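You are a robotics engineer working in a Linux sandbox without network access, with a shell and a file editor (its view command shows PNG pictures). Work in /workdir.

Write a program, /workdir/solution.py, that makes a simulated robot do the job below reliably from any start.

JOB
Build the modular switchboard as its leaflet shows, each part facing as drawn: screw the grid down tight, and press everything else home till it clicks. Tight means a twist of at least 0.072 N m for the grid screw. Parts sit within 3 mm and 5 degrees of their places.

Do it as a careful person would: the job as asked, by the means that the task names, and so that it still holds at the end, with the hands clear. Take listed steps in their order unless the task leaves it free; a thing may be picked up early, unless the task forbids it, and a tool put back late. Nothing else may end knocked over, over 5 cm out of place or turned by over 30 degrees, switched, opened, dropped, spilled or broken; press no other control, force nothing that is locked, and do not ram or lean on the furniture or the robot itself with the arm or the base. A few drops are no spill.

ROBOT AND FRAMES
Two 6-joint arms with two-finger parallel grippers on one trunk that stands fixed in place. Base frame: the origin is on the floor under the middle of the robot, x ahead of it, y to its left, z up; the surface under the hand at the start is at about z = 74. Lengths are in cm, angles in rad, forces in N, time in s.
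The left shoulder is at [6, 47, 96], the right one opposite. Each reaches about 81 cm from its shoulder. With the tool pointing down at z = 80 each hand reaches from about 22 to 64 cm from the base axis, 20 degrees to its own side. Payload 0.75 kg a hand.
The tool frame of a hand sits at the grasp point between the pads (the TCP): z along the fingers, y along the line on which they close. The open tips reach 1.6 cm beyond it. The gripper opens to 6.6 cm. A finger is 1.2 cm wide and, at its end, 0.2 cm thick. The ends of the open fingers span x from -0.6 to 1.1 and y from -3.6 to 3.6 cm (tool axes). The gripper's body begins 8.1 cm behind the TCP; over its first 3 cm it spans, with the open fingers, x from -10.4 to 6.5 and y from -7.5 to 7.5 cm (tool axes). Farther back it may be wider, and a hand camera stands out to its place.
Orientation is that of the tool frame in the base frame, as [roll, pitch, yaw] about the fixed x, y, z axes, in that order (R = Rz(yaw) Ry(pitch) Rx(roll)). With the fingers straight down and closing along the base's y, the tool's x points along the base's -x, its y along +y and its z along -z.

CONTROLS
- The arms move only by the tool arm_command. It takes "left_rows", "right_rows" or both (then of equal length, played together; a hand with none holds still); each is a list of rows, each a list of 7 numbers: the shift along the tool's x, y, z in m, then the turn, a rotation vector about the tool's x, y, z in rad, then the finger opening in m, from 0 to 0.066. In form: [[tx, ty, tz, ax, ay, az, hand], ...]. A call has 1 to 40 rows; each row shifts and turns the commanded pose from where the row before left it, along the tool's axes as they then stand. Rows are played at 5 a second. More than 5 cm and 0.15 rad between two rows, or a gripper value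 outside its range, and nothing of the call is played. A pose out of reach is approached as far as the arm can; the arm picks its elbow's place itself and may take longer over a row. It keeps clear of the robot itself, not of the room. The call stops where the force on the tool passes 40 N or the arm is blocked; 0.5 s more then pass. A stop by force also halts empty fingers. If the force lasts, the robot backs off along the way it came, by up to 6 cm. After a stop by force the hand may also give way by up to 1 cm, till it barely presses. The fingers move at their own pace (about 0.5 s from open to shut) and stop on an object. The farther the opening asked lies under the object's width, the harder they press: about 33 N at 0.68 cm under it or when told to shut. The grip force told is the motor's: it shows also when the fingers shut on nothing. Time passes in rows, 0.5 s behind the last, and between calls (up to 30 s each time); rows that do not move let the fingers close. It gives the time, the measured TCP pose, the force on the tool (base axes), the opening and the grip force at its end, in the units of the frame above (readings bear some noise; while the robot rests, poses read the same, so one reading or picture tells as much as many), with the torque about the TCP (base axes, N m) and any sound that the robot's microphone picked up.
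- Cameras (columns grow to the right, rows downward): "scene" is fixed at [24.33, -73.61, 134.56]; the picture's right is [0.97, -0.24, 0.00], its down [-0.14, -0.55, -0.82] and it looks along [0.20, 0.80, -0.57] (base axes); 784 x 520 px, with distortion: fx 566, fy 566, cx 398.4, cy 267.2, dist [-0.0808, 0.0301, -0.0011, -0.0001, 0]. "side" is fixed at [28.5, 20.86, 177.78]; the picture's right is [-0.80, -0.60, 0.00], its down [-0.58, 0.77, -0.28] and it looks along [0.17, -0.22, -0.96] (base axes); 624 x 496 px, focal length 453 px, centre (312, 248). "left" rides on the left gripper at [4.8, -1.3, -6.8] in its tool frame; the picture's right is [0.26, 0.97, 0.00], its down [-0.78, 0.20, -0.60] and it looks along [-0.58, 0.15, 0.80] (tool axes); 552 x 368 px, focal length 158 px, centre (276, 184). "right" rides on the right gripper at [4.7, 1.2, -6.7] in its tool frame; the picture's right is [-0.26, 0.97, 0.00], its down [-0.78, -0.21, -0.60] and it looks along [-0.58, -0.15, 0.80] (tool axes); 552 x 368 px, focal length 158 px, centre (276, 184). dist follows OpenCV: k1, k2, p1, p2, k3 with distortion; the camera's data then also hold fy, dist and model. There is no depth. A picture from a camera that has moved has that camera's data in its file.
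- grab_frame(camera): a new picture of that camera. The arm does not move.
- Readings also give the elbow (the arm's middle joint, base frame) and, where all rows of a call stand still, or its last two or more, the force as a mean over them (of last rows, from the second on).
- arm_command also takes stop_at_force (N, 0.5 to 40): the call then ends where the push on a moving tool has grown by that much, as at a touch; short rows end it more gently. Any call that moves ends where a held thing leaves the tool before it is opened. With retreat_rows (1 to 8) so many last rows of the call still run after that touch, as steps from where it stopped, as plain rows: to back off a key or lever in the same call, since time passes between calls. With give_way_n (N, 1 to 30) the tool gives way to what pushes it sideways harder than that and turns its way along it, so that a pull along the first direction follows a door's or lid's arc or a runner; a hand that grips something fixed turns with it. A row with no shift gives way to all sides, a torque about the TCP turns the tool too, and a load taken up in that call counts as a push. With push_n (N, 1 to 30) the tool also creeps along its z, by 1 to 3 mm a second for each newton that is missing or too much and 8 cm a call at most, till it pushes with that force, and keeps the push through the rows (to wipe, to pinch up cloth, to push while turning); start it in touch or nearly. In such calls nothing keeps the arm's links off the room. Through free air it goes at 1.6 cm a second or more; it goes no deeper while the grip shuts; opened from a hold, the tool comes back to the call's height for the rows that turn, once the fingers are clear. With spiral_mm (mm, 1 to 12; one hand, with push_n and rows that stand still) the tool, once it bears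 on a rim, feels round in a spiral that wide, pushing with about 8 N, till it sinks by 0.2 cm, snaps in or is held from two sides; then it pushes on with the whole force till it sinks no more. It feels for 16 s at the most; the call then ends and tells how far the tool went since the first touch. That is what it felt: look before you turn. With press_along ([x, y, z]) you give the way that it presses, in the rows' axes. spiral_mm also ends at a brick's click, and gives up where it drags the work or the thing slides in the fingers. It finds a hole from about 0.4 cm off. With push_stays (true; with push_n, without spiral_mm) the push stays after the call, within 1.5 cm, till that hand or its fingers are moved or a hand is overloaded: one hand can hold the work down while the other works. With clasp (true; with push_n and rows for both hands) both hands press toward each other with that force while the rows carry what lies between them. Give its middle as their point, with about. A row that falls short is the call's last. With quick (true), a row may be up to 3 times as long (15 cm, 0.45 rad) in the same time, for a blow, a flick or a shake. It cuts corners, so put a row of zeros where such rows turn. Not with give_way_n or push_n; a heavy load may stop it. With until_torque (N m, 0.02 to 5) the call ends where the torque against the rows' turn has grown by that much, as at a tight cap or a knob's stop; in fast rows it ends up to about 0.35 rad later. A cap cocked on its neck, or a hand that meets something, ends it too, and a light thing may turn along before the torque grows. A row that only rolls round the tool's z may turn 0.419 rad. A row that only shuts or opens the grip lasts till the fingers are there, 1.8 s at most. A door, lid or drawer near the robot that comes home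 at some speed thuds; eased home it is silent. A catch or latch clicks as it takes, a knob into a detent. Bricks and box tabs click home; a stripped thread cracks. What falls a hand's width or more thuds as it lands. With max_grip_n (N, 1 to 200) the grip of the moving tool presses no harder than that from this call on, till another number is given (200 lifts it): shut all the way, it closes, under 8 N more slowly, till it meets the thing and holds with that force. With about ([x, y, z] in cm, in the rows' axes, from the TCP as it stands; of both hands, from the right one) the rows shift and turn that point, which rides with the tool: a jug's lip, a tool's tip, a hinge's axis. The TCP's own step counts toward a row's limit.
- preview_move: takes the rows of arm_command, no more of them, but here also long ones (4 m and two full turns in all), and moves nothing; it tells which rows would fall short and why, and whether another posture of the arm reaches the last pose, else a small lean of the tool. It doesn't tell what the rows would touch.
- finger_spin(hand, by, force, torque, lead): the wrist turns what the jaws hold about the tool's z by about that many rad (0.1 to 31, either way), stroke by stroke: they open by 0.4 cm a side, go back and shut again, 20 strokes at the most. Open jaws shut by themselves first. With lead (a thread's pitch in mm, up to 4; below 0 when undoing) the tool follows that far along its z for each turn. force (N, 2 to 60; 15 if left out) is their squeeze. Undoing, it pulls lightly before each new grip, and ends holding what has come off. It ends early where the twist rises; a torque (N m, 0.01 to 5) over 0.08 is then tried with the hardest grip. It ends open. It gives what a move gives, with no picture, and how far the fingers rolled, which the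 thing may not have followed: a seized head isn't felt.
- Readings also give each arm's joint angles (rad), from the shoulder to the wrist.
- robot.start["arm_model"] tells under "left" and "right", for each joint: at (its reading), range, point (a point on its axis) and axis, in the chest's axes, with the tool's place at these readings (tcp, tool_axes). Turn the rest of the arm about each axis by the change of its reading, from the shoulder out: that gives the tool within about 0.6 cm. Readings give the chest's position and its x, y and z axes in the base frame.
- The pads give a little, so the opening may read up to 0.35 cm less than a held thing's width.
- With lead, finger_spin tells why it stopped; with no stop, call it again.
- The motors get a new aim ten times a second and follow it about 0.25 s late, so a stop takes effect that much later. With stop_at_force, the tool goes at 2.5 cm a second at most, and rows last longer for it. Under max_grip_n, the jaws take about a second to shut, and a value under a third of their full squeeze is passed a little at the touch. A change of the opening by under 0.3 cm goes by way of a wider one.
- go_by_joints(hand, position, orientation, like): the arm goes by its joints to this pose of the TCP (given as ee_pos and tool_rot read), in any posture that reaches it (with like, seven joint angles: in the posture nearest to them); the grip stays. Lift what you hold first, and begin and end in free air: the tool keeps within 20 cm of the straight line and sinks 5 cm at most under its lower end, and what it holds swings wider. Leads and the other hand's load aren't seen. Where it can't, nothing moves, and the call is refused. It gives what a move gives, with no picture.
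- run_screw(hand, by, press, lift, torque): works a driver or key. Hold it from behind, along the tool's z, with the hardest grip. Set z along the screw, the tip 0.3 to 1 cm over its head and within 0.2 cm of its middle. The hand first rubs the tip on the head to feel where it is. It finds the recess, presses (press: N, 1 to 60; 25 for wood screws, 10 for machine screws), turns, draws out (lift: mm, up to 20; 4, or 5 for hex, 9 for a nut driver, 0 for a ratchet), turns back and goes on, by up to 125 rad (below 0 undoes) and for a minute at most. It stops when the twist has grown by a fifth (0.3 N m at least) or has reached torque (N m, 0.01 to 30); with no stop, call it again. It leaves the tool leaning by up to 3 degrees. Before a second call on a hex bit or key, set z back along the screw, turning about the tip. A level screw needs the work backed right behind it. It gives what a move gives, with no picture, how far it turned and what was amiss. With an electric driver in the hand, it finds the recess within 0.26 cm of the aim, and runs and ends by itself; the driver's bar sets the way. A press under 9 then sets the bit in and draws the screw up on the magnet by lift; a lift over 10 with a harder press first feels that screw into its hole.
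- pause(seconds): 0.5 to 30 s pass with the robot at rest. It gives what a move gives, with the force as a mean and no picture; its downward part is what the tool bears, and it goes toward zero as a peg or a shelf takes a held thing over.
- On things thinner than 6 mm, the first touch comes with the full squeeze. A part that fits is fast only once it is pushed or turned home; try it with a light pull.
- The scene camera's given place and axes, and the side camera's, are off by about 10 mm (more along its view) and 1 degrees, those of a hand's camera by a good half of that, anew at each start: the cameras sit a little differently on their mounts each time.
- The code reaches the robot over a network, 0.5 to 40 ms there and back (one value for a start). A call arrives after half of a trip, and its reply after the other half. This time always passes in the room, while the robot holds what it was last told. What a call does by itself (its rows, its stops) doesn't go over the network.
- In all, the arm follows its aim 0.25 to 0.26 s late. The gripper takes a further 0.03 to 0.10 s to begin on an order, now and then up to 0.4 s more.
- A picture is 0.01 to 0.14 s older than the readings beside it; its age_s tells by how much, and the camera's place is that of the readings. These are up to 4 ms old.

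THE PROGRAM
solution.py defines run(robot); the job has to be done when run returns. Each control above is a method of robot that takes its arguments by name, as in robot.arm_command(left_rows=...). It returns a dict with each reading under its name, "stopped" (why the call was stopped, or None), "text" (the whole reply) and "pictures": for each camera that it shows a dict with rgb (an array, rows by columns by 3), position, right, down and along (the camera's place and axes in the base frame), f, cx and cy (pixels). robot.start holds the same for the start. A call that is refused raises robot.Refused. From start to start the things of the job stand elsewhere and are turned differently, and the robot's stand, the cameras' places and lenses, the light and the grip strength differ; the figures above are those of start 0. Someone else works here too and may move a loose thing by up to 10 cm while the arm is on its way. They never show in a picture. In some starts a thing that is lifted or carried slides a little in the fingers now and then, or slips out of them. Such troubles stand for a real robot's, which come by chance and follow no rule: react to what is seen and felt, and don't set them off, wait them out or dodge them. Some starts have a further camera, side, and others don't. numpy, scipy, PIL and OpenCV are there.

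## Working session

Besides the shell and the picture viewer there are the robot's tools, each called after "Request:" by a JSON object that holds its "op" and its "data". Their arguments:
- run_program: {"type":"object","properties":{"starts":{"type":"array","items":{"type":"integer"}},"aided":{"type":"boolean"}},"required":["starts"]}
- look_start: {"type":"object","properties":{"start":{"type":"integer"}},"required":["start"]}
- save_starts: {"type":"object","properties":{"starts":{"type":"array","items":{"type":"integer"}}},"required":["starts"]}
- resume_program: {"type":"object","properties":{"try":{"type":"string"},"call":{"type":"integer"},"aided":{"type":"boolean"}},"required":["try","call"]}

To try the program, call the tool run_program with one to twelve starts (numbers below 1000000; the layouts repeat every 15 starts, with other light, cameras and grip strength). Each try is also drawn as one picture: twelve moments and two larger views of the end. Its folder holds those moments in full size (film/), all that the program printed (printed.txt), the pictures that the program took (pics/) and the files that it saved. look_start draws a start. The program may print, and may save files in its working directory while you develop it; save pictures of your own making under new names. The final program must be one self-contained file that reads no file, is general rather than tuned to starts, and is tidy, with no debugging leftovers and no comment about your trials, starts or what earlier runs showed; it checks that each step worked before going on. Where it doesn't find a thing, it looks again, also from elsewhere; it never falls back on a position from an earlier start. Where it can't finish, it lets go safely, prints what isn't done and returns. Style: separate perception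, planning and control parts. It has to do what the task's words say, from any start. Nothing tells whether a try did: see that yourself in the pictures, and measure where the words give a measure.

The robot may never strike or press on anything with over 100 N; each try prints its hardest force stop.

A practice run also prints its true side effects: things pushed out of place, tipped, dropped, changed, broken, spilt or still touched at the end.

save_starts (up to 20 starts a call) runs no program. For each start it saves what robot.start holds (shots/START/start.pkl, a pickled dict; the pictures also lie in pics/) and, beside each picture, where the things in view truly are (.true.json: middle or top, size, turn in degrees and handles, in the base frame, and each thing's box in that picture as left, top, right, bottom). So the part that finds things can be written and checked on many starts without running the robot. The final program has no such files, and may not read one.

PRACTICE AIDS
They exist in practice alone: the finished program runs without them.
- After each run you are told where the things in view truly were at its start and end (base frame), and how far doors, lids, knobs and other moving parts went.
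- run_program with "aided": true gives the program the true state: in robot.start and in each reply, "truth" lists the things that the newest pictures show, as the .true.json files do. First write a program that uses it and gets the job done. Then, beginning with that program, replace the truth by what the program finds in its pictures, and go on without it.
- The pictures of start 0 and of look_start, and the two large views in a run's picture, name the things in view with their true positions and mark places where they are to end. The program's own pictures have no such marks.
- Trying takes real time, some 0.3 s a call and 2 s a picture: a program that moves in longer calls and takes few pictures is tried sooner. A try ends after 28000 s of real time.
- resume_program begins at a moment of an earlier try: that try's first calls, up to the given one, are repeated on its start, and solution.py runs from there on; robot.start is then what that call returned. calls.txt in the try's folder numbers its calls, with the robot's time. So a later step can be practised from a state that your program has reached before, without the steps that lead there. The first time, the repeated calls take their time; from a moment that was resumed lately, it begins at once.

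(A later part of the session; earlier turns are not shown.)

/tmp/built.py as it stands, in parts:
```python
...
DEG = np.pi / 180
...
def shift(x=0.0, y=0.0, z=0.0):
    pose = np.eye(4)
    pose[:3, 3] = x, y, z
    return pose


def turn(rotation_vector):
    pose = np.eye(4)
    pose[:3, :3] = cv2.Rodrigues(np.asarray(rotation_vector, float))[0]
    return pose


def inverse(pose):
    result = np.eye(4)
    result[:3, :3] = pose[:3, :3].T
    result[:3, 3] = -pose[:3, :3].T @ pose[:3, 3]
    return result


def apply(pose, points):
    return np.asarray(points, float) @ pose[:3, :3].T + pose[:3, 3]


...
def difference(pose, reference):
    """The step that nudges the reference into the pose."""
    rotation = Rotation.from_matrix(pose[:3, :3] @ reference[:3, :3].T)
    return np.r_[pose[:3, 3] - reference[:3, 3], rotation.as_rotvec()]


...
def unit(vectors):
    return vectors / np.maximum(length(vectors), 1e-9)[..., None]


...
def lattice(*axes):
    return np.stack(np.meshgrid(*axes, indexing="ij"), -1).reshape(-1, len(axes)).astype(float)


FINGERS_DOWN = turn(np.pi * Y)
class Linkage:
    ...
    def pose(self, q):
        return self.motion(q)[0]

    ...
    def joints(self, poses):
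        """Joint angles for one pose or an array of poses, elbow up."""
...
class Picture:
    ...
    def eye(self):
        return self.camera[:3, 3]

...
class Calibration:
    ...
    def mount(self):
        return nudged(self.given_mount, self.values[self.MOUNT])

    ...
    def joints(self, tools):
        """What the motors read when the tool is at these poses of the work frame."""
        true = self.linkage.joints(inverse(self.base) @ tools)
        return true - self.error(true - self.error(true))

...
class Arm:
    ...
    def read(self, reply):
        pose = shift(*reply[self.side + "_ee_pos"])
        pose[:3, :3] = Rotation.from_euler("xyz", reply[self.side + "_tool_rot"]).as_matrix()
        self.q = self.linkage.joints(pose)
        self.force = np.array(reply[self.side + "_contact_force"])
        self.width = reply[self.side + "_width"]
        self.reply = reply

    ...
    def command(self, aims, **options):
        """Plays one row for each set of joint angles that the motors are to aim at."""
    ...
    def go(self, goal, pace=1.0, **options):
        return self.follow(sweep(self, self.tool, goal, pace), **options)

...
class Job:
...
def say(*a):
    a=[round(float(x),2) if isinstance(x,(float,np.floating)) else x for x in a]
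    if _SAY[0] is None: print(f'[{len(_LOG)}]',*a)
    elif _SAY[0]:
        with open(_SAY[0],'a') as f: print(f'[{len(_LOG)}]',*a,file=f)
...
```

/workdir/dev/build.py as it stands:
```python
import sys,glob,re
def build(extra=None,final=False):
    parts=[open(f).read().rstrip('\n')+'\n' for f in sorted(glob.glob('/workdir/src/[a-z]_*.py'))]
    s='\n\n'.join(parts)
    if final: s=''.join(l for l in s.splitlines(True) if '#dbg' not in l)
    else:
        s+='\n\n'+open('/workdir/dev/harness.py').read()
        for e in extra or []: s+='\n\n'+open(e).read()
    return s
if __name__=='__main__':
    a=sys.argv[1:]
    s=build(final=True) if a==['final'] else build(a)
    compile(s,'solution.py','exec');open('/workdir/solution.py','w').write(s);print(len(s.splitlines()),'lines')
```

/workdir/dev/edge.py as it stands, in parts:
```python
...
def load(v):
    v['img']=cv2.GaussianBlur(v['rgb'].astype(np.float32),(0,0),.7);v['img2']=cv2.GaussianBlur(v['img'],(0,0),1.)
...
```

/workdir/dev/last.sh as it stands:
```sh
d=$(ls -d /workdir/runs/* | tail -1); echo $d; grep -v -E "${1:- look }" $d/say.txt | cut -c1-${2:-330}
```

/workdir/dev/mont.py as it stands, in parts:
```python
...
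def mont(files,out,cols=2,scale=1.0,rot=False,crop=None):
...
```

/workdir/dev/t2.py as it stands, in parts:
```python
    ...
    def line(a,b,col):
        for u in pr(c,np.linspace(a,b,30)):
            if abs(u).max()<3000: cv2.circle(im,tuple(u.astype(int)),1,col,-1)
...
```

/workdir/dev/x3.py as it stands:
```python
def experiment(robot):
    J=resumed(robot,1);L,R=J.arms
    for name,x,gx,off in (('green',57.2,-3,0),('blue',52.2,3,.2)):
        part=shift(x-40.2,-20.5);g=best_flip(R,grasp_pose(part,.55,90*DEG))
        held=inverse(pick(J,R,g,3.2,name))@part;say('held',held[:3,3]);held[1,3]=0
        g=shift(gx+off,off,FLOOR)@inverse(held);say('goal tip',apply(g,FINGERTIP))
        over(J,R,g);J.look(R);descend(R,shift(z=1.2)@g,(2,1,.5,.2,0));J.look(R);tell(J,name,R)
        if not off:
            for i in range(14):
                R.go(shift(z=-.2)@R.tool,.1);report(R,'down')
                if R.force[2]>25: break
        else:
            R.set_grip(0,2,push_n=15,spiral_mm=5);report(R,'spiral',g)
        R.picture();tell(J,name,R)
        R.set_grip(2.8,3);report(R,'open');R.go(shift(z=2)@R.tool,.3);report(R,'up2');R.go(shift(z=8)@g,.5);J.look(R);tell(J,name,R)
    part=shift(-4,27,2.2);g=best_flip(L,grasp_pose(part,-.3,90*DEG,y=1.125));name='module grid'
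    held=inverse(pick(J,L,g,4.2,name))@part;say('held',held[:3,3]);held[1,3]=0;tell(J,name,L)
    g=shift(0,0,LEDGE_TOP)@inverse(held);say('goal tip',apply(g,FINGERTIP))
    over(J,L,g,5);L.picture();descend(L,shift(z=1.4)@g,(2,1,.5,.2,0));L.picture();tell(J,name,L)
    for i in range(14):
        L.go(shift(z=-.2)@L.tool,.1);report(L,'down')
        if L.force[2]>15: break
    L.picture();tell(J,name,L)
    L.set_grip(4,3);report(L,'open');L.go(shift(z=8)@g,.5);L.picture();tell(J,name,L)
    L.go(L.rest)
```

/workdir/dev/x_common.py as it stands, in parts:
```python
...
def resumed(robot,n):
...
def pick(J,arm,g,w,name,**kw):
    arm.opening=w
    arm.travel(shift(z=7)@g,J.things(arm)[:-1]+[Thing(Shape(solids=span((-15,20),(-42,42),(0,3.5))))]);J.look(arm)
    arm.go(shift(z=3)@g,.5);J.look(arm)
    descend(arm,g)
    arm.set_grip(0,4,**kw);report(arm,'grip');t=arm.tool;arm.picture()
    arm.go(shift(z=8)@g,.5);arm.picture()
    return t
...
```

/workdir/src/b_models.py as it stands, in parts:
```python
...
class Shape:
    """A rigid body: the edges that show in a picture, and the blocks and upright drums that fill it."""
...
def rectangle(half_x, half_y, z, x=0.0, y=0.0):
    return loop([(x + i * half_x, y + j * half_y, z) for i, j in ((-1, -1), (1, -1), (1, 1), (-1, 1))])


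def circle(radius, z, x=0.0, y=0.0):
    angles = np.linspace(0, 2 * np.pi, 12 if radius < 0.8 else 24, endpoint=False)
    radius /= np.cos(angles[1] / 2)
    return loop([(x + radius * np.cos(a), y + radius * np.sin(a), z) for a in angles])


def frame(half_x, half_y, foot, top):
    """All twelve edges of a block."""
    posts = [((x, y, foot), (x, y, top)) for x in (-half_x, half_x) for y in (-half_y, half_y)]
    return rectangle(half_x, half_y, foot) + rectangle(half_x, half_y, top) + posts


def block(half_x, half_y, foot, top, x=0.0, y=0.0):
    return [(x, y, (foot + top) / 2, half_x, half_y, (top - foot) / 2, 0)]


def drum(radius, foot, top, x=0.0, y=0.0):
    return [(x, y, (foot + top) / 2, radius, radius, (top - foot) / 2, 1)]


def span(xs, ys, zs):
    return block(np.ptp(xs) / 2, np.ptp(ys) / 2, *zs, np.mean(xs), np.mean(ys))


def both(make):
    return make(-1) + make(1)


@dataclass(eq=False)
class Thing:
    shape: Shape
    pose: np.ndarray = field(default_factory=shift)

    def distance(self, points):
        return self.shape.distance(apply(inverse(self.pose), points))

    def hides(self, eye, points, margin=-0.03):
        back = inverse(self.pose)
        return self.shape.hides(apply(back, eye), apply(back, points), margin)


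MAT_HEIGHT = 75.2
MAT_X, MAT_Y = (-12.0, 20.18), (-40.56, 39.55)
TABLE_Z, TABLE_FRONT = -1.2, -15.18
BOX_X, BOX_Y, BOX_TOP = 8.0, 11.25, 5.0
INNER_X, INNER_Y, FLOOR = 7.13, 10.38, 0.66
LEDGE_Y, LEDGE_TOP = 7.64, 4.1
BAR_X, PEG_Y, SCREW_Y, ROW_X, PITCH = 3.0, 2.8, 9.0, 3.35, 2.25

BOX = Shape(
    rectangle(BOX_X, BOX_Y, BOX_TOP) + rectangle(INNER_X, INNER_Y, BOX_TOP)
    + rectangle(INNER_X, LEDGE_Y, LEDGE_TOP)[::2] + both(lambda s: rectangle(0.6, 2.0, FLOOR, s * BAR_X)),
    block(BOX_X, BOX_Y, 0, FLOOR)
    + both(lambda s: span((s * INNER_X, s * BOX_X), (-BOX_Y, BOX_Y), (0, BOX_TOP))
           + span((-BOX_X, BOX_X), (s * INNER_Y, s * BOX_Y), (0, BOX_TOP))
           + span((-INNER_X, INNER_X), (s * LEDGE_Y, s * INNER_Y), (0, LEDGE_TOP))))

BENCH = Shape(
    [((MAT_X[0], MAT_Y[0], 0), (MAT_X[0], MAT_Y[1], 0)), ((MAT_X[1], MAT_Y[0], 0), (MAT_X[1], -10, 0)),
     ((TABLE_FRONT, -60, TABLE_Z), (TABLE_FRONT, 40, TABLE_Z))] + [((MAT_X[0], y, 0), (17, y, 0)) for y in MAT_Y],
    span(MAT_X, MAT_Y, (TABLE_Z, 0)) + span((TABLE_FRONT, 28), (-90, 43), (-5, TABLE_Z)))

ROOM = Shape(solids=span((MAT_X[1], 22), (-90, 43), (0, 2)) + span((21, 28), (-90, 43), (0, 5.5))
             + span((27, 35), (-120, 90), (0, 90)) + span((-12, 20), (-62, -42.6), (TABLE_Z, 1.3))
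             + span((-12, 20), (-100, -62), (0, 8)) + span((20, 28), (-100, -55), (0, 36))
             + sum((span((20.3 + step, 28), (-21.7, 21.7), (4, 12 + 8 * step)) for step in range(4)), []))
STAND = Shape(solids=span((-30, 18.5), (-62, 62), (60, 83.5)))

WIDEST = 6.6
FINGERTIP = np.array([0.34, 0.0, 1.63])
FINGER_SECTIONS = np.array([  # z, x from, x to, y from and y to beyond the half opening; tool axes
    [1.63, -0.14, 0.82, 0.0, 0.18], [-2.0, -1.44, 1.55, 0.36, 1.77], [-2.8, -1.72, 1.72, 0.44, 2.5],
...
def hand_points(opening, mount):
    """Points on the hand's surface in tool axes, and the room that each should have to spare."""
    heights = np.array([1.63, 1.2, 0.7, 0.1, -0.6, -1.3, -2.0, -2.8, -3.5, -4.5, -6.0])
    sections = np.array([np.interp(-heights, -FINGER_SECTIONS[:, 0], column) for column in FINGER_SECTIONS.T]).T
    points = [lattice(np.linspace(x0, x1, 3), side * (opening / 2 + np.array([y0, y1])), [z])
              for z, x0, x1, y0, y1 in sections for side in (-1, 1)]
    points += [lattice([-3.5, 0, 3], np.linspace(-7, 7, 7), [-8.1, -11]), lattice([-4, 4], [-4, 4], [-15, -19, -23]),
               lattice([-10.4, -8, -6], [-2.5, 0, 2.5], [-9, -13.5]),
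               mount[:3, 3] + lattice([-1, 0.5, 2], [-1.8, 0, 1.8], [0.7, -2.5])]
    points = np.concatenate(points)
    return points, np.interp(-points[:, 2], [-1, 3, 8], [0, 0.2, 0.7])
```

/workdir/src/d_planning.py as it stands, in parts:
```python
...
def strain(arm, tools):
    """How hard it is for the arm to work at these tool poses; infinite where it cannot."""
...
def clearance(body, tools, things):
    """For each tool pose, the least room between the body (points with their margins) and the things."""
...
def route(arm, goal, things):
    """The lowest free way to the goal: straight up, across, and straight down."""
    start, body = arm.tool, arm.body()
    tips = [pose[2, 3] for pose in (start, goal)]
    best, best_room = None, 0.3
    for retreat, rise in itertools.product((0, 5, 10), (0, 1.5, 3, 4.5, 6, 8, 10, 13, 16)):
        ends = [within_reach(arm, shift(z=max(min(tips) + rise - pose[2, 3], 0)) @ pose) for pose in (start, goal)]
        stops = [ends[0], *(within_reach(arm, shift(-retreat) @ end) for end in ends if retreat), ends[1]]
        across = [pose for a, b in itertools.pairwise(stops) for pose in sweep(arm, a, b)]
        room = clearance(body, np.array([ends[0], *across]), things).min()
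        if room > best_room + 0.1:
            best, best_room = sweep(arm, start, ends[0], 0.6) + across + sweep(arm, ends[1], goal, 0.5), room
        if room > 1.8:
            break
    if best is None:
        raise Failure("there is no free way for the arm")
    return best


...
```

View /workdir/v/m.png

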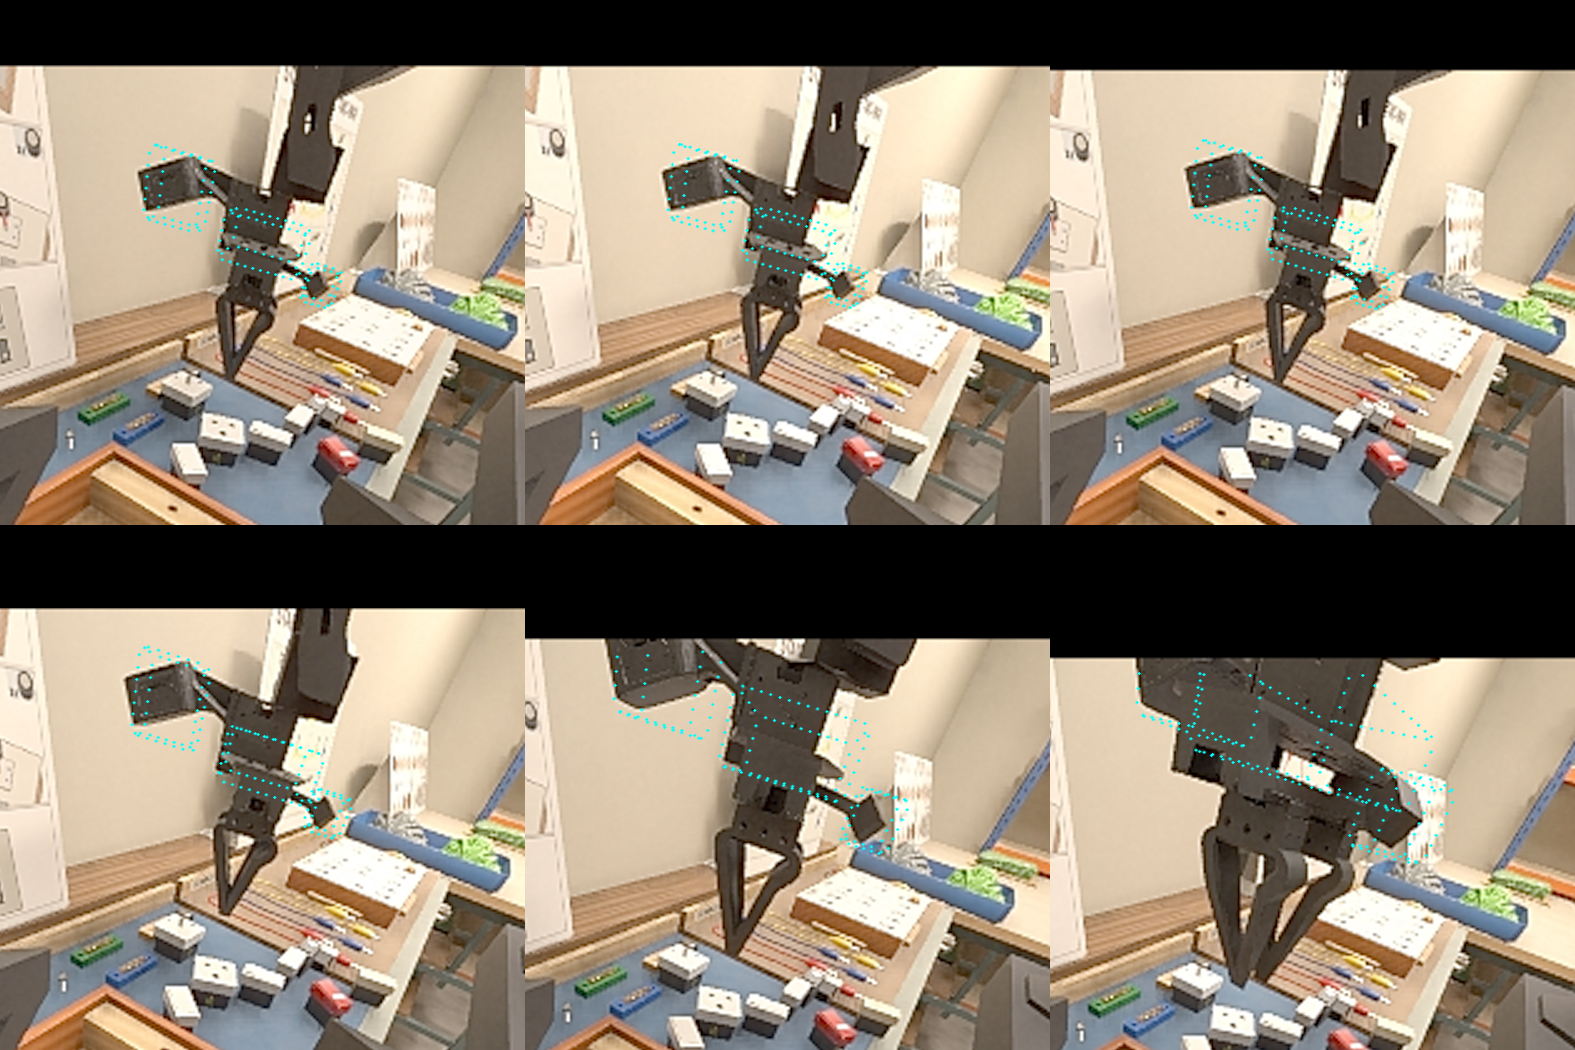

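```bash
cd /workdir && python3 - <<'E'
s=open('src/b_models.py').read()
s=s.replace('''    points += [lattice([-3.5, 0, 3], np.linspace(-7, 7, 7), [-8.1, -11]), lattice([-4, 4], [-4, 4], [-15, -19, -23]),
               lattice([-10.4, -8, -6], [-2.5, 0, 2.5], [-9, -13.5]),
               mount[:3, 3] + lattice([-1, 0.5, 2], [-1.8, 0, 1.8], [0.7, -2.5])]
''','''    points += [lattice([-2.7, 0, 3], np.linspace(-1, 1, 7) * max(5.3, opening / 2 + 4.2), [-8.1, -11]),
               lattice([-3.5, 3.5], [-3.5, 3.5], [-15, -19, -23]),
               lattice([-10.4, -8, -6], [-2.3, 0, 2.3], [-9.5, -13.5]),
               mount[:3, 3] + lattice([-0.6, 0.6, 1.8], [-1.2, 0, 1.2], [0.5, -2])]
''')
s=s.replace('''FINGER_SECTIONS = ''','''PAD = FINGERTIP - 0.5 * Z
FINGER_SECTIONS = ''',1)
s+='''

@dataclass(eq=False)
class Kind:
    """A kind of part. Its frame lies in the middle of its foot and is the work frame's way round when built in."""
    name: str
    shape: Shape
    grips: list  # the point between the pads, the heading of the line on which they close, the width there
    symmetry: int = 1


def module(name, slots, symmetry=1):
    cap, body = slots * PITCH / 2 - 0.015, slots * PITCH / 2 - 0.2
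    shape = Shape(frame(1.95, body, 0, 2.4) + frame(2.25, cap, 2.4, 3.45),
                  block(1.95, body, 0, 2.4) + block(2.25, cap, 2.4, 3.45))
    return Kind(name, shape, [((0, 0, 3.05), 0, 4.5), ((0, 0, 3.05), 90 * DEG, 2 * cap)], symmetry)


def bar(name):
    return Kind(name, Shape(frame(0.9, 3.5, 0, 1.1), block(0.9, 3.5, 0, 1.1)), [((0, 0, 0.85), 0, 1.8)], 2)


def all_round(height, width):
    return [((0, 0, height), heading * DEG, width) for heading in range(0, 180, 30)]


AMBER, ROCKER, FAN = module("amber indicator", 1, 2), module("rocker switch", 1), module("fan regulator", 2)
RED, SOCKET, BLANK, BELL = module("red power", 1), module("socket", 2), module("blank", 1, 2), module("bell push", 1)
BLUE_BAR, GREEN_BAR = bar("blue neutral bar"), bar("green earth bar")
SCREW = Kind("screw", Shape(circle(0.45, 1.8) + circle(0.45, 1.5) + circle(0.2, 0), drum(0.45, 1.5, 1.8) + drum(0.2, 0, 1.5)),
             all_round(1.65, 0.9), 12)
KNOB = Kind("knob", Shape(circle(1.35, 0) + circle(1.35, 1.45), drum(1.35, 0, 1.45)), all_round(0.95, 2.7), 12)
ROWS = {ROW_X: [AMBER, ROCKER, ROCKER, ROCKER, FAN], -ROW_X: [RED, SOCKET, BLANK, ROCKER, BELL]}


def slots():
    for x, kinds in ROWS.items():
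        y = 3 * PITCH
        for kind in kinds:
            half = round(2 * kind.shape.high[1] / PITCH) * PITCH / 2
            yield kind, x, y - half, half - 0.135
            y -= 2 * half


GRID = Kind("grid", Shape(
    rectangle(7.0, 10.26, 0.5) + sum((rectangle(2.0, half, 0.5, x, y) for _, x, y, half in slots()), []),
    block(1.35, 10.26, 0, 0.5) + both(lambda s: span((s * 5.35, s * 7), (-10.26, 10.26), (0, 0.5))
                                      + span((-7, 7), (s * 6.615, s * 10.26), (0, 0.5)))
    + sum((block(2.1, 0.135, 0, 0.5, x, y + half + 0.135) for _, x, y, half in slots() if y < 5), [])),
    [((0, PITCH / 2, 0.1), 0, 2.7), ((0, -PITCH / 2, 0.1), 0, 2.7)])
COVER = Kind("cover", Shape(
    frame(8.2, 11.6, 0, 0.7) + both(lambda s: rectangle(2.31, 6.81, 0.7, s * ROW_X)),
    block(1.04, 11.6, 0, 0.7) + both(lambda s: span((s * 5.66, s * 8.2), (-11.6, 11.6), (0, 0.7))
                                     + span((-8.2, 8.2), (s * 6.81, s * 11.6), (0, 0.7)))),
    [((0, 0, 0.8), 0, 2.08)], 2)
'''
open('src/b_models.py','w').write(s)
s=open('src/d_planning.py').read()
s=s.replace('''        room = clearance(body, np.array([ends[0], *across]), things).min()
''','''        if np.isinf(strain(arm, np.array(across))).any():
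            continue
        room = clearance(body, np.array([ends[0], *across]), things).min()
''')
open('src/d_planning.py','w').write(s)
s=open('dev/x3.py').read()
s=s.replace("held=inverse(pick(J,R,g,3.2,name))@part;","ln=shift(*apply(g,PAD))@turn(-Y*(.25 if x>55 else 0))@shift(*-apply(g,PAD));held=inverse(inverse(ln)@pick(J,R,ln@g,3.2,name))@part;")
open('dev/x3.py','w').write(s)
E
python3 dev/build.py dev/x_common.py dev/x3.py
```

```text
978 lines
```

Request:
{"op": "resume_program", "data": {"try": "007_start1", "call": 64, "aided": true}}

```text
start 1: the program ran to its end; ended at 235 s after 105 calls; force stops 0; side effects: none; picture: runs/010_start1/film.png
truly, at the start (base frame, cm): grey module grid middle [36.2, 29.0, 77.6], turned -90.0 degrees; blue neutral bar middle [52.2, -18.5, 75.9], turned -90.0 degrees; green earth bar middle [57.2, -18.5, 75.9], turned -90.0 degrees; grid screw middle [46.6, -26.8, 76.1], turned 159.0 degrees; grid screw middle [54.9, -10.8, 76.1], turned 31.0 degrees; amber indicator module middle [36.4, -33.0, 76.9], turned 134.0 degrees; white rocker switch middle [30.6, -13.4, 76.9], turned -138.0 degrees; white rocker switch middle [40.0, -27.4, 76.9], turned -90.0 degrees; white rocker switch middle [26.7, -6.2, 75.7], turned -2.0 degrees; fan regulator middle [51.6, -26.8, 77.4], turned -89.0 degrees; red power switch middle [32.5, -27.4, 76.9], turned -90.0 degrees; socket module middle [42.3, -20.7, 76.9], turned -10.0 degrees; cream blank module middle [29.3, -36.9, 76.9], turned 103.0 degrees; white rocker switch middle [43.4, -14.3, 76.9], turned -132.0 degrees; grey bell push middle [33.8, -22.0, 76.9], turned 25.0 degrees; white cover plate middle [51.8, 29.0, 77.7], turned -90.0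 degrees
truly, at the end (base frame, cm): grey module grid middle [40.2, 6.4, 79.2], turned -91.0 degrees; blue neutral bar middle [41.5, 0.9, 76.5], turned -80.0 degrees; green earth bar middle [37.2, 2.1, 76.5], turned -90.0 degrees; grid screw middle [46.6, -26.8, 76.1], turned 159.0 degrees; grid screw middle [54.9, -10.8, 76.1], turned 30.0 degrees; amber indicator module middle [36.4, -33.0, 76.9], turned 134.0 degrees; white rocker switch middle [30.6, -13.4, 76.9], turned -138.0 degrees; white rocker switch middle [40.0, -27.4, 76.9], turned -90.0 degrees; white rocker switch middle [26.7, -6.2, 75.7], turned -2.0 degrees; fan regulator middle [51.6, -26.8, 77.4], turned -89.0 degrees; red power switch middle [32.5, -27.4, 76.9], turned -90.0 degrees; socket module middle [42.3, -20.7, 76.9], turned -10.0 degrees; cream blank module middle [29.3, -36.9, 76.9], turned 103.0 degrees; white rocker switch middle [43.4, -14.3, 76.9], turned -132.0 degrees; grey bell push middle [33.8, -22.0, 76.9], turned 25.0 degrees; white cover plate middle [51.8, 29.0, 77.7], turned -90.0 degrees
```

```bash
cd /workdir && sh dev/last.sh
```

```text
/workdir/runs/010_start1
[9] descend tip [ 17.21 -20.48   0.69] [0.08 0.03 0.12][-0.3 -0.2 -0.1] F [-6.9 -4.3  2.6] T [0.06, -0.04, -0.04] w 3.19 g 0.1 []
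[10] grip tip [ 17.26 -20.45   0.71]  F [-6.  -3.7  4.1] T [-0.06, 0.12, -0.04] w 1.76 g 33.4 []
[13] held [ 0.29 -0.17  2.28]
[13] goal tip [-3.    0.05  1.31]
[20] descend tip [-3.06 -0.1   1.86] [-0.06 -0.15 -0.66][-0.3  0.2 -0.1] F [ 7.7  9.1 -3.8] T [0.15, -0.12, -0.02] w 1.7 g 33.4 []
[21]    truth green earth bar [-3.  -0.1  1.9] foot/top [1.1 2.7] yaw 0.0 tilt 5
[22] down tip [-3.07 -0.11  1.88]  F [ 3.2  6.6 -3.4] T [0.11, -0.08, 0.0] w 1.7 g 33.2 []
[23] down tip [-3.07 -0.11  1.89]  F [ 5.1  7.5 -1.9] T [-0.01, 0.04, -0.02] w 1.7 g 32.9 []
[24] down tip [-3.06 -0.11  1.9 ]  F [ 2.   2.3 -1.3] T [-0.03, 0.01, 0.02] w 1.7 g 33.0 []
[25] down tip [-3.04 -0.06  1.91]  F [ 1.6  2.1 -0.6] T [-0.11, 0.08, -0.01] w 1.7 g 33.7 []
[26] down tip [-3.01 -0.01  1.91]  F [-0.7 -1.1  0.3] T [-0.07, 0.08, -0.01] w 1.7 g 32.8 []
[27] down tip [-3.   -0.    1.92]  F [-3.7 -5.8  1. ] T [-0.15, 0.09, 0.04] w 1.7 g 33.1 []
[28] down tip [-3.   -0.    1.91]  F [-3.3 -7.8  2.2] T [-0.1, 0.08, 0.02] w 1.7 g 33.0 []
[29] down tip [-2.92  0.08  1.91]  F [-1.4 -1.5  4. ] T [-0.19, 0.14, 0.0] w 1.7 g 32.7 []
[30] down tip [-2.92  0.08  1.89]  F [-2.3 -6.2  4.9] T [-0.18, 0.09, 0.04] w 1.7 g 32.8 []
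[31] down tip [-2.89  0.11  1.74]  F [-0.5 -1.2  1.7] T [-0.14, 0.07, 0.01] w 1.7 g 32.4 []
[32] down tip [-2.93  0.12  1.45]  F [-4.4 -5.8  2.4] T [-0.11, 0.1, -0.01] w 1.7 g 33.2 []
[33] down tip [-2.95  0.11  1.3 ]  F [1.7 2.1 6.6] T [-0.21, 0.1, -0.01] w 1.7 g 33.1 ['heard: snap']
[34] down tip [-2.99  0.11  1.25]  F [-1.2 -2.2  7. ] T [-0.16, 0.05, -0.03] w 1.67 g 33.3 []
[35] down tip [-2.96  0.13  1.24]  F [-2.1 -3.5  9.8] T [-0.16, 0.12, 0.06] w 1.67 g 32.3 []
[36]    truth green earth bar [-2.9  0.1  1.3] foot/top [0.6 2.1] yaw 0.0 tilt 0
[37] open tip [-2.96  0.13  1.15]  F [4.1 6.4 0.6] T [-0.11, 0.06, 0.01] w 2.78 g 0.0 []
[38] up2 tip [-3.25 -0.3   1.16]  F [-1.3 -2.5 -2.7] T [0.15, -0.02, -0.01] w 2.78 g 0.1 []
[40]    truth green earth bar [-3.   0.1  1.3] foot/top [0.6 2.1] yaw 0.0 tilt 0
[48] descend tip [ 11.9  -20.52   0.66] [-0.1  -0.01  0.12][-0.2  0.1  0.1] F [-5.1 -2.7  1. ] T [-0.1, 0.08, 0.03] w 3.19 g 0.1 []
[49] grip tip [ 12.01 -20.43   0.67]  F [-7.6 -3.1  1.8] T [0.0, -0.13, -0.01] w 1.67 g 33.3 []
[52] held [ 0.27 -0.01  2.3 ]
[52] goal tip [3.2  0.27 1.33]
[59] descend tip [ 2.34 -0.9   2.32] [-0.87 -1.17 -0.21][-0.  -0.2  0. ] F [-7.4 -7.4 -0.3] T [0.07, -0.07, 0.02] w 1.67 g 32.8 []
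[60]    truth blue neutral bar [ 2.4 -0.9  2.5] foot/top [1.7 3.3] yaw 0.0 tilt 1
[61] spiral tip [ 2.11 -1.03  1.64] [-1.11 -1.32  0.31][ 0.5 -0.8  1. ] F [ 8.1 12.3  8.3] T [-0.18, -0.07, 0.05] w 1.67 g 33.0 ['right hand out of reach, approached as far as the arm can: row 2 (row 2: joint 2 at its end (1 is at the shoulder); short by 0.0 cm and 0.0 rad)', 'the right tool went since the first touch: [-0.3, -0
[62]    truth blue neutral bar [ 2.2 -1.1  1.9] foot/top [0.6 3.1] yaw 1.0 tilt 8
[63] open tip [ 2.14 -1.05  1.68]  F [-3.5 -4.7  0.9] T [0.12, -0.03, 0.0] w 2.78 g 0.0 []
[64] up2 tip [ 2.19 -2.22  1.76]  F [-1.5 -3.  -0.4] T [0.05, -0.1, 0.03] w 2.78 g 0.0 []
[66]    truth blue neutral bar [ 1.9 -1.2  1.7] foot/top [0.6 2.7] yaw 1.0 tilt 29
[74] descend tip [-3.92 28.1   1.9 ] [ 0.08 -0.02 -0.  ][ 0.  -0.2 -0.1] F [-1.6  0.8  2.8] T [0.03, 0.17, 0.03] w 4.19 g 0.1 []
[75] grip tip [-3.87 28.07  1.86]  F [-3.1  1.9  3.7] T [-0.12, 0.09, 0.03] w 2.62 g 32.9 []
[78] held [1.41 0.12 1.29]
[78]    truth grey module grid [-4.5 27.3  9.6] foot/top [ 9.1 10.1] yaw 0.0 tilt 1
[78] goal tip [0.   1.07 3.76]
[85] descend tip [-0.08  6.3   8.6 ] [-0.08  5.21  3.45][0.7 0.1 0.4] F [-5.   8.2 -0.6] T [-0.49, -0.09, 0.19] w 2.62 g 33.5 ['left hand out of reach, approached as far as the arm can: row 1 (row 1: the arm would meet the other arm; short by 1.0 cm and 0.0 rad)']
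[86]    truth grey module grid [-0.1  5.3  9.2] foot/top [8.8 9.6] yaw 0.0 tilt 1
[87] down tip [-0.07  6.29  8.59]  F [-5.3  7.7  1. ] T [-0.39, -0.06, 0.15] w 2.62 g 32.9 []
[88] down tip [-0.07  6.29  8.58]  F [-5.2  8.4  0.7] T [-0.41, -0.06, 0.13] w 2.62 g 32.5 []
[89] down tip [-0.08  6.24  8.56]  F [-4.3  7.7  2.4] T [-0.28, 0.0, 0.16] w 2.62 g 32.8 []
[90] down tip [-0.07  6.24  8.53]  F [-3.8  7.1  2.7] T [-0.26, -0.01, 0.14] w 2.62 g 32.9 []
[91] down tip [-0.07  6.23  8.52]  F [-3.4  6.4  2.2] T [-0.3, 0.01, 0.14] w 2.62 g 32.5 []
[92] down tip [-0.06  6.22  8.51]  F [-2.7  6.3  2. ] T [-0.32, 0.02, 0.15] w 2.62 g 33.0 []
[93] down tip [0.02 6.17 8.49]  F [-1.4  4.8  1.6] T [-0.3, 0.06, 0.19] w 2.62 g 32.5 []
[94] down tip [0.09 6.08 8.43]  F [-0.5  3.8  4.1] T [-0.34, -0.01, 0.15] w 2.62 g 33.0 []
[95] down tip [0.16 6.02 8.29]  F [0.1 2.9 3.7] T [-0.32, -0.07, 0.15] w 2.62 g 32.4 []
[96] down tip [-0.03  5.97  7.76]  F [-0.1  1.   2.2] T [-0.07, 0.13, 0.11] w 2.62 g 32.4 []
[97] down tip [0.01 5.91 7.72]  F [-0.7  2.9  3.3] T [-0.29, 0.07, 0.06] w 2.62 g 32.3 []
[98] down tip [0.09 5.84 7.69]  F [-1.8  3.7  4.9] T [-0.41, 0.04, 0.05] w 2.62 g 32.9 []
[99] down tip [0.12 5.82 7.59]  F [-1.2  4.   5.9] T [-0.46, 0.02, 0.07] w 2.62 g 32.9 []
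[100] down tip [0.12 5.83 7.56]  F [-0.7  4.   5.6] T [-0.41, 0.03, 0.05] w 2.62 g 33.0 []
[101]    truth grey module grid [0.  4.8 8.2] foot/top [7.9 8.5] yaw 0.0 tilt 0
[102] open tip [0.18 5.77 7.47]  F [ 2.  -2.4  1.9] T [-0.11, -0.03, -0.04] w 4.02 g 0.1 []
[104]    truth grey module grid [0.  4.4 4. ] foot/top [1.5 6.4] yaw -1.0 tilt 12
[105] real 115.78 cpu 1.26
```

```bash
cd /workdir && cat > dev/x4.py <<'E'
def experiment(robot):
    J=Job(robot);L,R=J.arms;out=[]
    for a in J.arms: a.go(shift(z=4)@a.tool);a.go(a.rest)
    for P in ((-2,-6,12),(-12,-30,12)):
        g=shift(*P)@FINGERS_DOWN;R.go(g,keep_lead=False);q0=R.calibration.joints(g)
        A=np.array([16,40,32,24,24,24])*1e-3;prev=q0
        seq=[*np.linspace(0,1,9),*np.linspace(1,-1,17),-1,-1,*np.linspace(-1,1,17)]
        for k,u in enumerate(seq+[0,-1,0,1,0,-1,0,1]):
            aim=q0+A*u;n=1 if k<len(seq)+4 else 8
            R.command(list(np.linspace(prev,aim,n+1)[1:]));prev=aim;out.append(np.r_[aim-q0,R.q-q0,R.force])
    np.save('id.npy',out)
E
python3 dev/build.py dev/x_common.py dev/x4.py
cat > dev/plot.py <<'E'
import numpy as np,cv2
def plot(series,w=520,h=200,title=''):
    im=np.full((h,w,3),255,np.uint8);lo=min(np.min(s) for s in series);hi=max(np.max(s) for s in series)+1e-9
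    y=lambda v:(h-8-(np.array(v)-lo)/(hi-lo)*(h-22))
    cv2.line(im,(0,int(y(0))),(w,int(y(0))),(200,200,200))
    for s,c in zip(series,[(0,0,0),(220,0,0),(0,130,0),(0,0,230)]):
        p=np.c_[np.linspace(4,w-4,len(s)),y(s)].astype(np.int32);cv2.polylines(im,[p],False,c,1,cv2.LINE_AA)
        for u in p: cv2.circle(im,tuple(u),1,c,-1)
    cv2.putText(im,f'{title} [{lo:.1f},{hi:.1f}]',(4,11),0,.4,(0,0,0));return im
E
```

```text
964 lines
```

Request:
{"op": "run_program", "data": {"starts": [1,0], "aided": true}}

```text
start 1: the program ran to its end; ended at 105 s after 112 calls; force stops 0; side effects: none; picture: runs/011_start1/film.png
truly, at the start (base frame, cm): grey module grid middle [36.2, 29.0, 77.6], turned -90.0 degrees; blue neutral bar middle [52.2, -18.5, 75.9], turned -90.0 degrees; green earth bar middle [57.2, -18.5, 75.9], turned -90.0 degrees; grid screw middle [46.6, -26.8, 76.1], turned 159.0 degrees; grid screw middle [54.9, -10.8, 76.1], turned 31.0 degrees; amber indicator module middle [36.4, -33.0, 76.9], turned 134.0 degrees; white rocker switch middle [30.6, -13.4, 76.9], turned -138.0 degrees; white rocker switch middle [40.0, -27.4, 76.9], turned -90.0 degrees; white rocker switch middle [26.7, -6.2, 75.7], turned -2.0 degrees; fan regulator middle [51.6, -26.8, 77.4], turned -89.0 degrees; red power switch middle [32.5, -27.4, 76.9], turned -90.0 degrees; socket module middle [42.3, -20.7, 76.9], turned -10.0 degrees; cream blank module middle [29.3, -36.9, 76.9], turned 103.0 degrees; white rocker switch middle [43.4, -14.3, 76.9], turned -132.0 degrees; grey bell push middle [33.8, -22.0, 76.9], turned 25.0 degrees; white cover plate middle [51.8, 29.0, 77.7], turned -90.0 degrees
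truly, at the end (base frame, cm): grey module grid middle [36.2, 29.0, 77.6], turned -90.0 degrees; blue neutral bar middle [52.2, -18.5, 75.9], turned -90.0 degrees; green earth bar middle [57.2, -18.5, 75.9], turned -90.0 degrees; grid screw middle [46.6, -26.8, 76.1], turned 159.0 degrees; grid screw middle [54.9, -10.8, 76.1], turned 31.0 degrees; amber indicator module middle [36.4, -33.0, 76.9], turned 134.0 degrees; white rocker switch middle [30.6, -13.4, 76.9], turned -138.0 degrees; white rocker switch middle [40.0, -27.4, 76.9], turned -90.0 degrees; white rocker switch middle [26.7, -6.2, 75.7], turned -2.0 degrees; fan regulator middle [51.6, -26.8, 77.4], turned -89.0 degrees; red power switch middle [32.5, -27.4, 76.9], turned -90.0 degrees; socket module middle [42.3, -20.7, 76.9], turned -10.0 degrees; cream blank module middle [29.3, -36.9, 76.9], turned 103.0 degrees; white rocker switch middle [43.4, -14.3, 76.9], turned -132.0 degrees; grey bell push middle [33.8, -22.0, 76.9], turned 25.0 degrees; white cover plate middle [51.8, 29.0, 77.7], turned -90.0 degrees

start 0: the program ran to its end; ended at 102 s after 112 calls; force stops 0; side effects: none; picture: runs/011_start0/film.png
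truly, at the start (base frame, cm): grey module grid middle [46.2, 29.0, 77.6], turned -90.0 degrees; blue neutral bar middle [63.4, -24.4, 75.9], turned 100.0 degrees; green earth bar middle [64.2, -16.2, 75.9], turned 2.0 degrees; grid screw middle [36.2, -9.9, 74.9], turned 55.0 degrees; grid screw middle [51.0, -24.6, 76.1], turned -160.0 degrees; amber indicator module middle [44.2, -21.4, 76.9], turned 79.0 degrees; white rocker switch middle [48.7, -15.3, 76.9], turned -62.0 degrees; white rocker switch middle [42.2, -14.8, 76.9], turned -164.0 degrees; white rocker switch middle [38.3, -32.8, 76.9], turned 166.0 degrees; fan regulator middle [58.2, -33.0, 77.4], turned -90.0 degrees; red power switch middle [44.9, -34.1, 76.9], turned 104.0 degrees; socket module middle [56.7, -26.5, 76.9], turned -178.0 degrees; cream blank module middle [50.9, -34.8, 76.9], turned 155.0 degrees; white rocker switch middle [54.9, -19.7, 76.9], turned -4.0 degrees; grey bell push middle [38.5, -21.8, 76.9], turned 4.0 degrees; white cover plate middle [61.8, 29.0, 77.7], turned -90.0 degrees
truly, at the end (base frame, cm): grey module grid middle [46.2, 29.0, 77.6], turned -90.0 degrees; blue neutral bar middle [63.4, -24.4, 75.9], turned 100.0 degrees; green earth bar middle [64.2, -16.2, 75.9], turned 2.0 degrees; grid screw middle [36.2, -9.9, 74.9], turned 55.0 degrees; grid screw middle [51.0, -24.6, 76.1], turned -160.0 degrees; amber indicator module middle [44.2, -21.4, 76.9], turned 79.0 degrees; white rocker switch middle [48.7, -15.3, 76.9], turned -62.0 degrees; white rocker switch middle [42.2, -14.8, 76.9], turned -164.0 degrees; white rocker switch middle [38.3, -32.8, 76.9], turned 166.0 degrees; fan regulator middle [58.2, -33.0, 77.4], turned -90.0 degrees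; red power switch middle [44.9, -34.1, 76.9], turned 104.0 degrees; socket module middle [56.7, -26.5, 76.9], turned -178.0 degrees; cream blank module middle [50.9, -34.8, 76.9], turned 155.0 degrees; white rocker switch middle [54.9, -19.7, 76.9], turned -4.0 degrees; grey bell push middle [38.5, -21.8, 76.9], turned 4.0 degrees; white cover plate middle [61.8, 29.0, 77.7], turned -90.0 degrees
```

```bash
cd /workdir && python3 - <<'E'
from dev.plot import *
from dev.mont import mont
D=[np.load(f'runs/011_start{s}/id.npy')*1e3 for s in(1,0)]
mont([plot([d[:,j],d[:,6+j],d[:,j]-d[:,6+j]],780,190,f'j{j}') for j in range(6) for d in D],'v/m.png',2)
E
```

```text
(no output)
```

View /workdir/v/m.png

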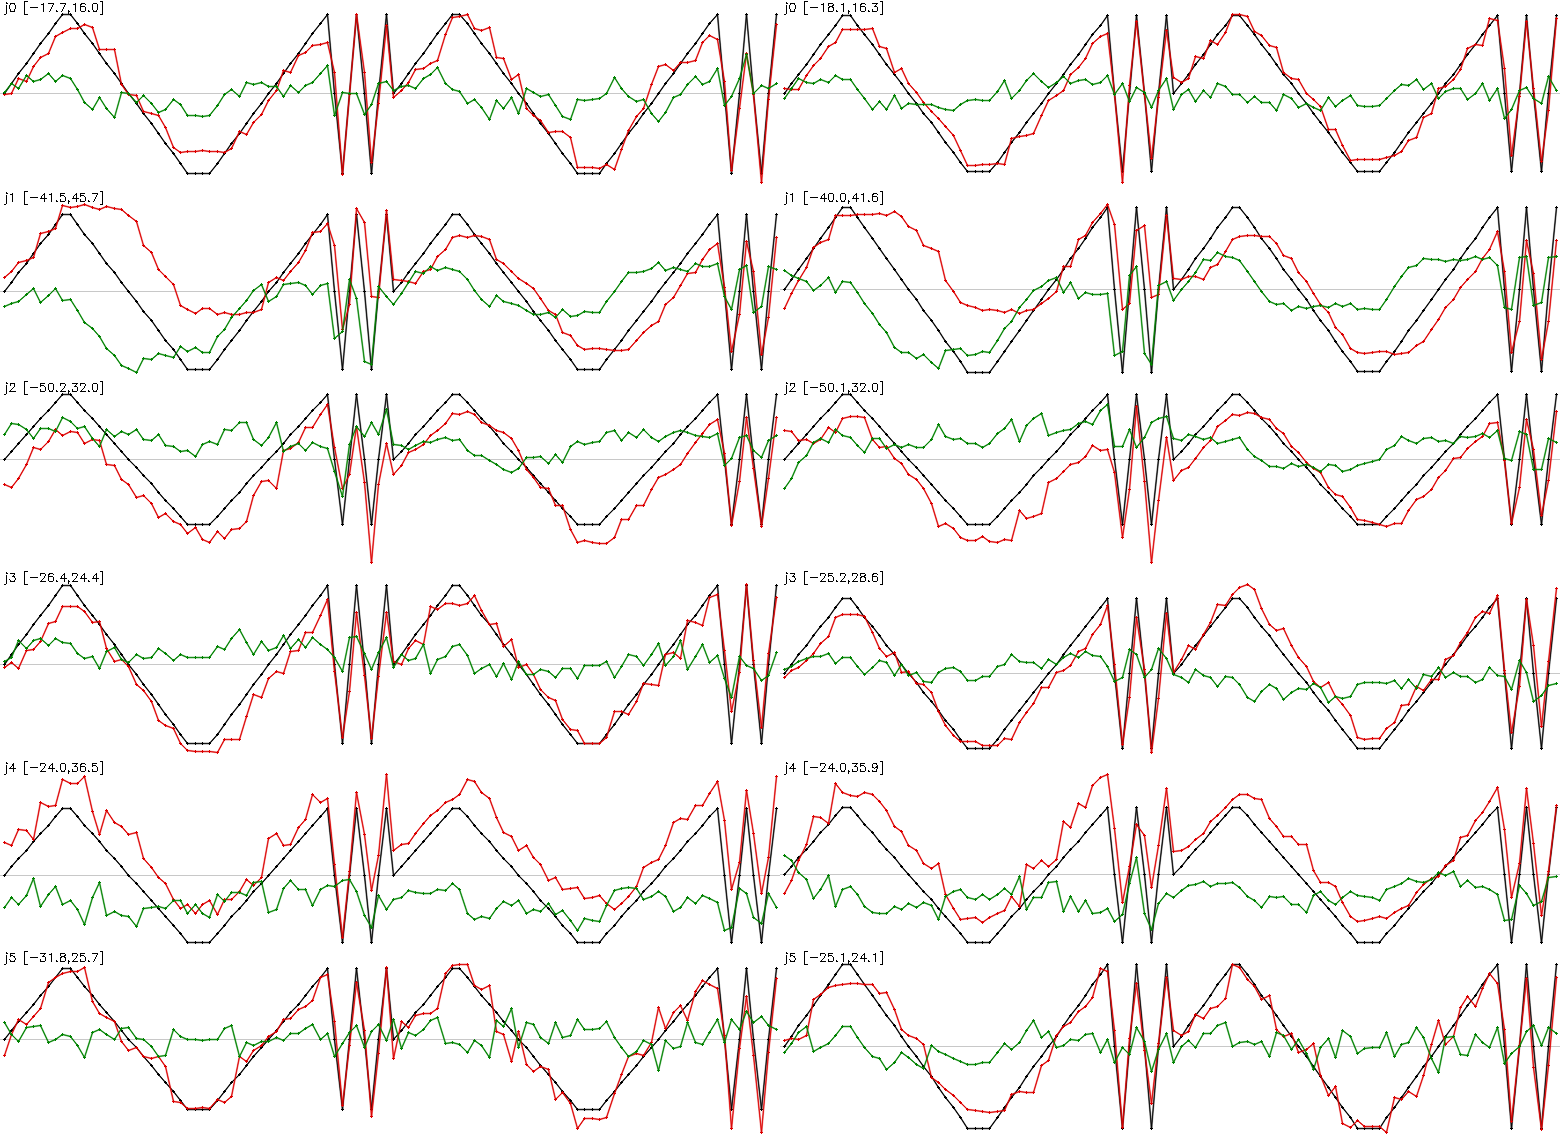

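```bash
cd /workdir && cat > dev/x4.py <<'E'
def experiment(robot):
    J=resumed(robot,1);L,R=J.arms;out=[]
    g=shift(-2,-8,12)@FINGERS_DOWN;R.go(shift(z=3)@g,keep_lead=False);R.go(g,.3)
    for size,n in ((.002,12),(.004,8),(.008,6),(.012,5),(.018,4),(.03,3),(.06,2),(.12,1)):
        q=[]
        for k in range(8):
            c=R.linkage.pose(R.q+R.lead);a=R.linkage.pose(R.q)
            R.command([R.linkage.joints(shift(*(unit(np.array([-1,-.3,-.5]))*size*(i+1)))@c) for i in range(n)]);q.append(difference(R.linkage.pose(R.q),a))
        say(size,n,'mean mm/mrad',np.mean(q,0)*[10,10,10,1e3,1e3,1e3],'sd',np.std(q,0)*[10,10,10,1e3,1e3,1e3])
    for size,n in ((.0001,8),(.0004,6),(.0015,3),(.004,2)):
        q=[]
        for k in range(6):
            a=R.linkage.pose(R.q)
            R.command([R.q+R.lead+np.eye(6)[5]*size*(i+1) for i in range(n)]);q.append(difference(R.linkage.pose(R.q),a))
        say('rot',size*1e3,n,'mean mm/mrad',np.mean(q,0)*[10,10,10,1e3,1e3,1e3],'sd',np.std(q,0)*[10,10,10,1e3,1e3,1e3])
E
python3 dev/build.py dev/x_common.py dev/x4.py
```

```text
968 lines
```

Request:
{"op": "resume_program", "data": {"try": "007_start1", "call": 64}}

```text
start 1: the program ran to its end; ended at 258 s after 91 calls; force stops 0; side effects: none; picture: runs/012_start1/film.png
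truly, at the start (base frame, cm): grey module grid middle [36.2, 29.0, 77.6], turned -90.0 degrees; blue neutral bar middle [52.2, -18.5, 75.9], turned -90.0 degrees; green earth bar middle [57.2, -18.5, 75.9], turned -90.0 degrees; grid screw middle [46.6, -26.8, 76.1], turned 159.0 degrees; grid screw middle [54.9, -10.8, 76.1], turned 31.0 degrees; amber indicator module middle [36.4, -33.0, 76.9], turned 134.0 degrees; white rocker switch middle [30.6, -13.4, 76.9], turned -138.0 degrees; white rocker switch middle [40.0, -27.4, 76.9], turned -90.0 degrees; white rocker switch middle [26.7, -6.2, 75.7], turned -2.0 degrees; fan regulator middle [51.6, -26.8, 77.4], turned -89.0 degrees; red power switch middle [32.5, -27.4, 76.9], turned -90.0 degrees; socket module middle [42.3, -20.7, 76.9], turned -10.0 degrees; cream blank module middle [29.3, -36.9, 76.9], turned 103.0 degrees; white rocker switch middle [43.4, -14.3, 76.9], turned -132.0 degrees; grey bell push middle [33.8, -22.0, 76.9], turned 25.0 degrees; white cover plate middle [51.8, 29.0, 77.7], turned -90.0 degrees
truly, at the end (base frame, cm): grey module grid middle [36.2, 29.0, 77.6], turned -90.0 degrees; blue neutral bar middle [52.2, -18.5, 75.9], turned -90.0 degrees; green earth bar middle [57.2, -18.5, 75.9], turned -90.0 degrees; grid screw middle [46.6, -26.8, 76.1], turned 159.0 degrees; grid screw middle [54.9, -10.8, 76.1], turned 31.0 degrees; amber indicator module middle [36.4, -33.0, 76.9], turned 134.0 degrees; white rocker switch middle [30.6, -13.4, 76.9], turned -138.0 degrees; white rocker switch middle [40.0, -27.4, 76.9], turned -90.0 degrees; white rocker switch middle [26.7, -6.2, 75.7], turned -2.0 degrees; fan regulator middle [51.6, -26.8, 77.4], turned -89.0 degrees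; red power switch middle [32.5, -27.4, 76.9], turned -90.0 degrees; socket module middle [42.3, -20.7, 76.9], turned -10.0 degrees; cream blank module middle [29.3, -36.9, 76.9], turned 103.0 degrees; white rocker switch middle [43.4, -14.3, 76.9], turned -132.0 degrees; grey bell push middle [33.8, -22.0, 76.9], turned 25.0 degrees; white cover plate middle [51.8, 29.0, 77.7], turned -90.0 degrees
```

```bash
cd /workdir && sh dev/last.sh
```

```text
/workdir/runs/012_start1
[11] 0.0 12 mean mm/mrad [-0.09  0.1  -0.24 -0.24  0.38  0.25] sd [0.09 0.1  0.11 0.65 0.71 0.66]
[19] 0.0 8 mean mm/mrad [-0.01  0.04 -0.11  0.    0.25 -0.  ] sd [0.03 0.1  0.03 0.01 0.66 0.  ]
[27] 0.01 6 mean mm/mrad [-0.53 -0.2  -0.65 -0.77  0.63  0.12] sd [0.54 0.32 0.59 1.47 1.42 0.33]
[35] 0.01 5 mean mm/mrad [-0.48 -0.   -0.49 -0.    0.    0.  ] sd [0.42 0.23 0.73 0.   0.   0.  ]
[43] 0.02 4 mean mm/mrad [-0.84 -0.07 -0.82 -1.    0.39  0.  ] sd [0.4  0.58 0.63 1.   1.22 0.5 ]
[51] 0.03 3 mean mm/mrad [-0.86 -0.25 -0.49  0.13  0.25 -0.  ] sd [0.57 0.27 0.55 1.27 0.66 0.01]
[59] 0.06 2 mean mm/mrad [-1.15 -0.3  -0.59 -0.25  0.    0.13] sd [0.79 0.37 0.45 0.82 1.01 0.33]
[67] 0.12 1 mean mm/mrad [-0.86 -0.38 -0.25  0.12 -0.25 -0.  ] sd [0.51 0.43 0.35 0.92 0.67 0.5 ]
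[73] rot 0.1 8 mean mm/mrad [-0.1   0.12  0.07  1.18 -0.85 -1.84] sd [0.15 0.23 0.18 1.45 1.23 3.67]
[79] rot 0.4 6 mean mm/mrad [-0.1   0.    0.27  0.33 -0.01 -1.5 ] sd [0.14 0.1  0.16 0.83 0.03 3.35]
[85] rot 1.5 3 mean mm/mrad [-0.13  0.05  0.05  0.36  0.32 -4.  ] sd [0.44 0.21 0.13 1.24 2.75 3.37]
[91] rot 4.0 2 mean mm/mrad [ 0.13  0.    0.1  -0.06 -0.68 -8.17] sd [0.12 0.27 0.1  2.13 0.85 2.48]
[91] real 69.94 cpu 0.37
```

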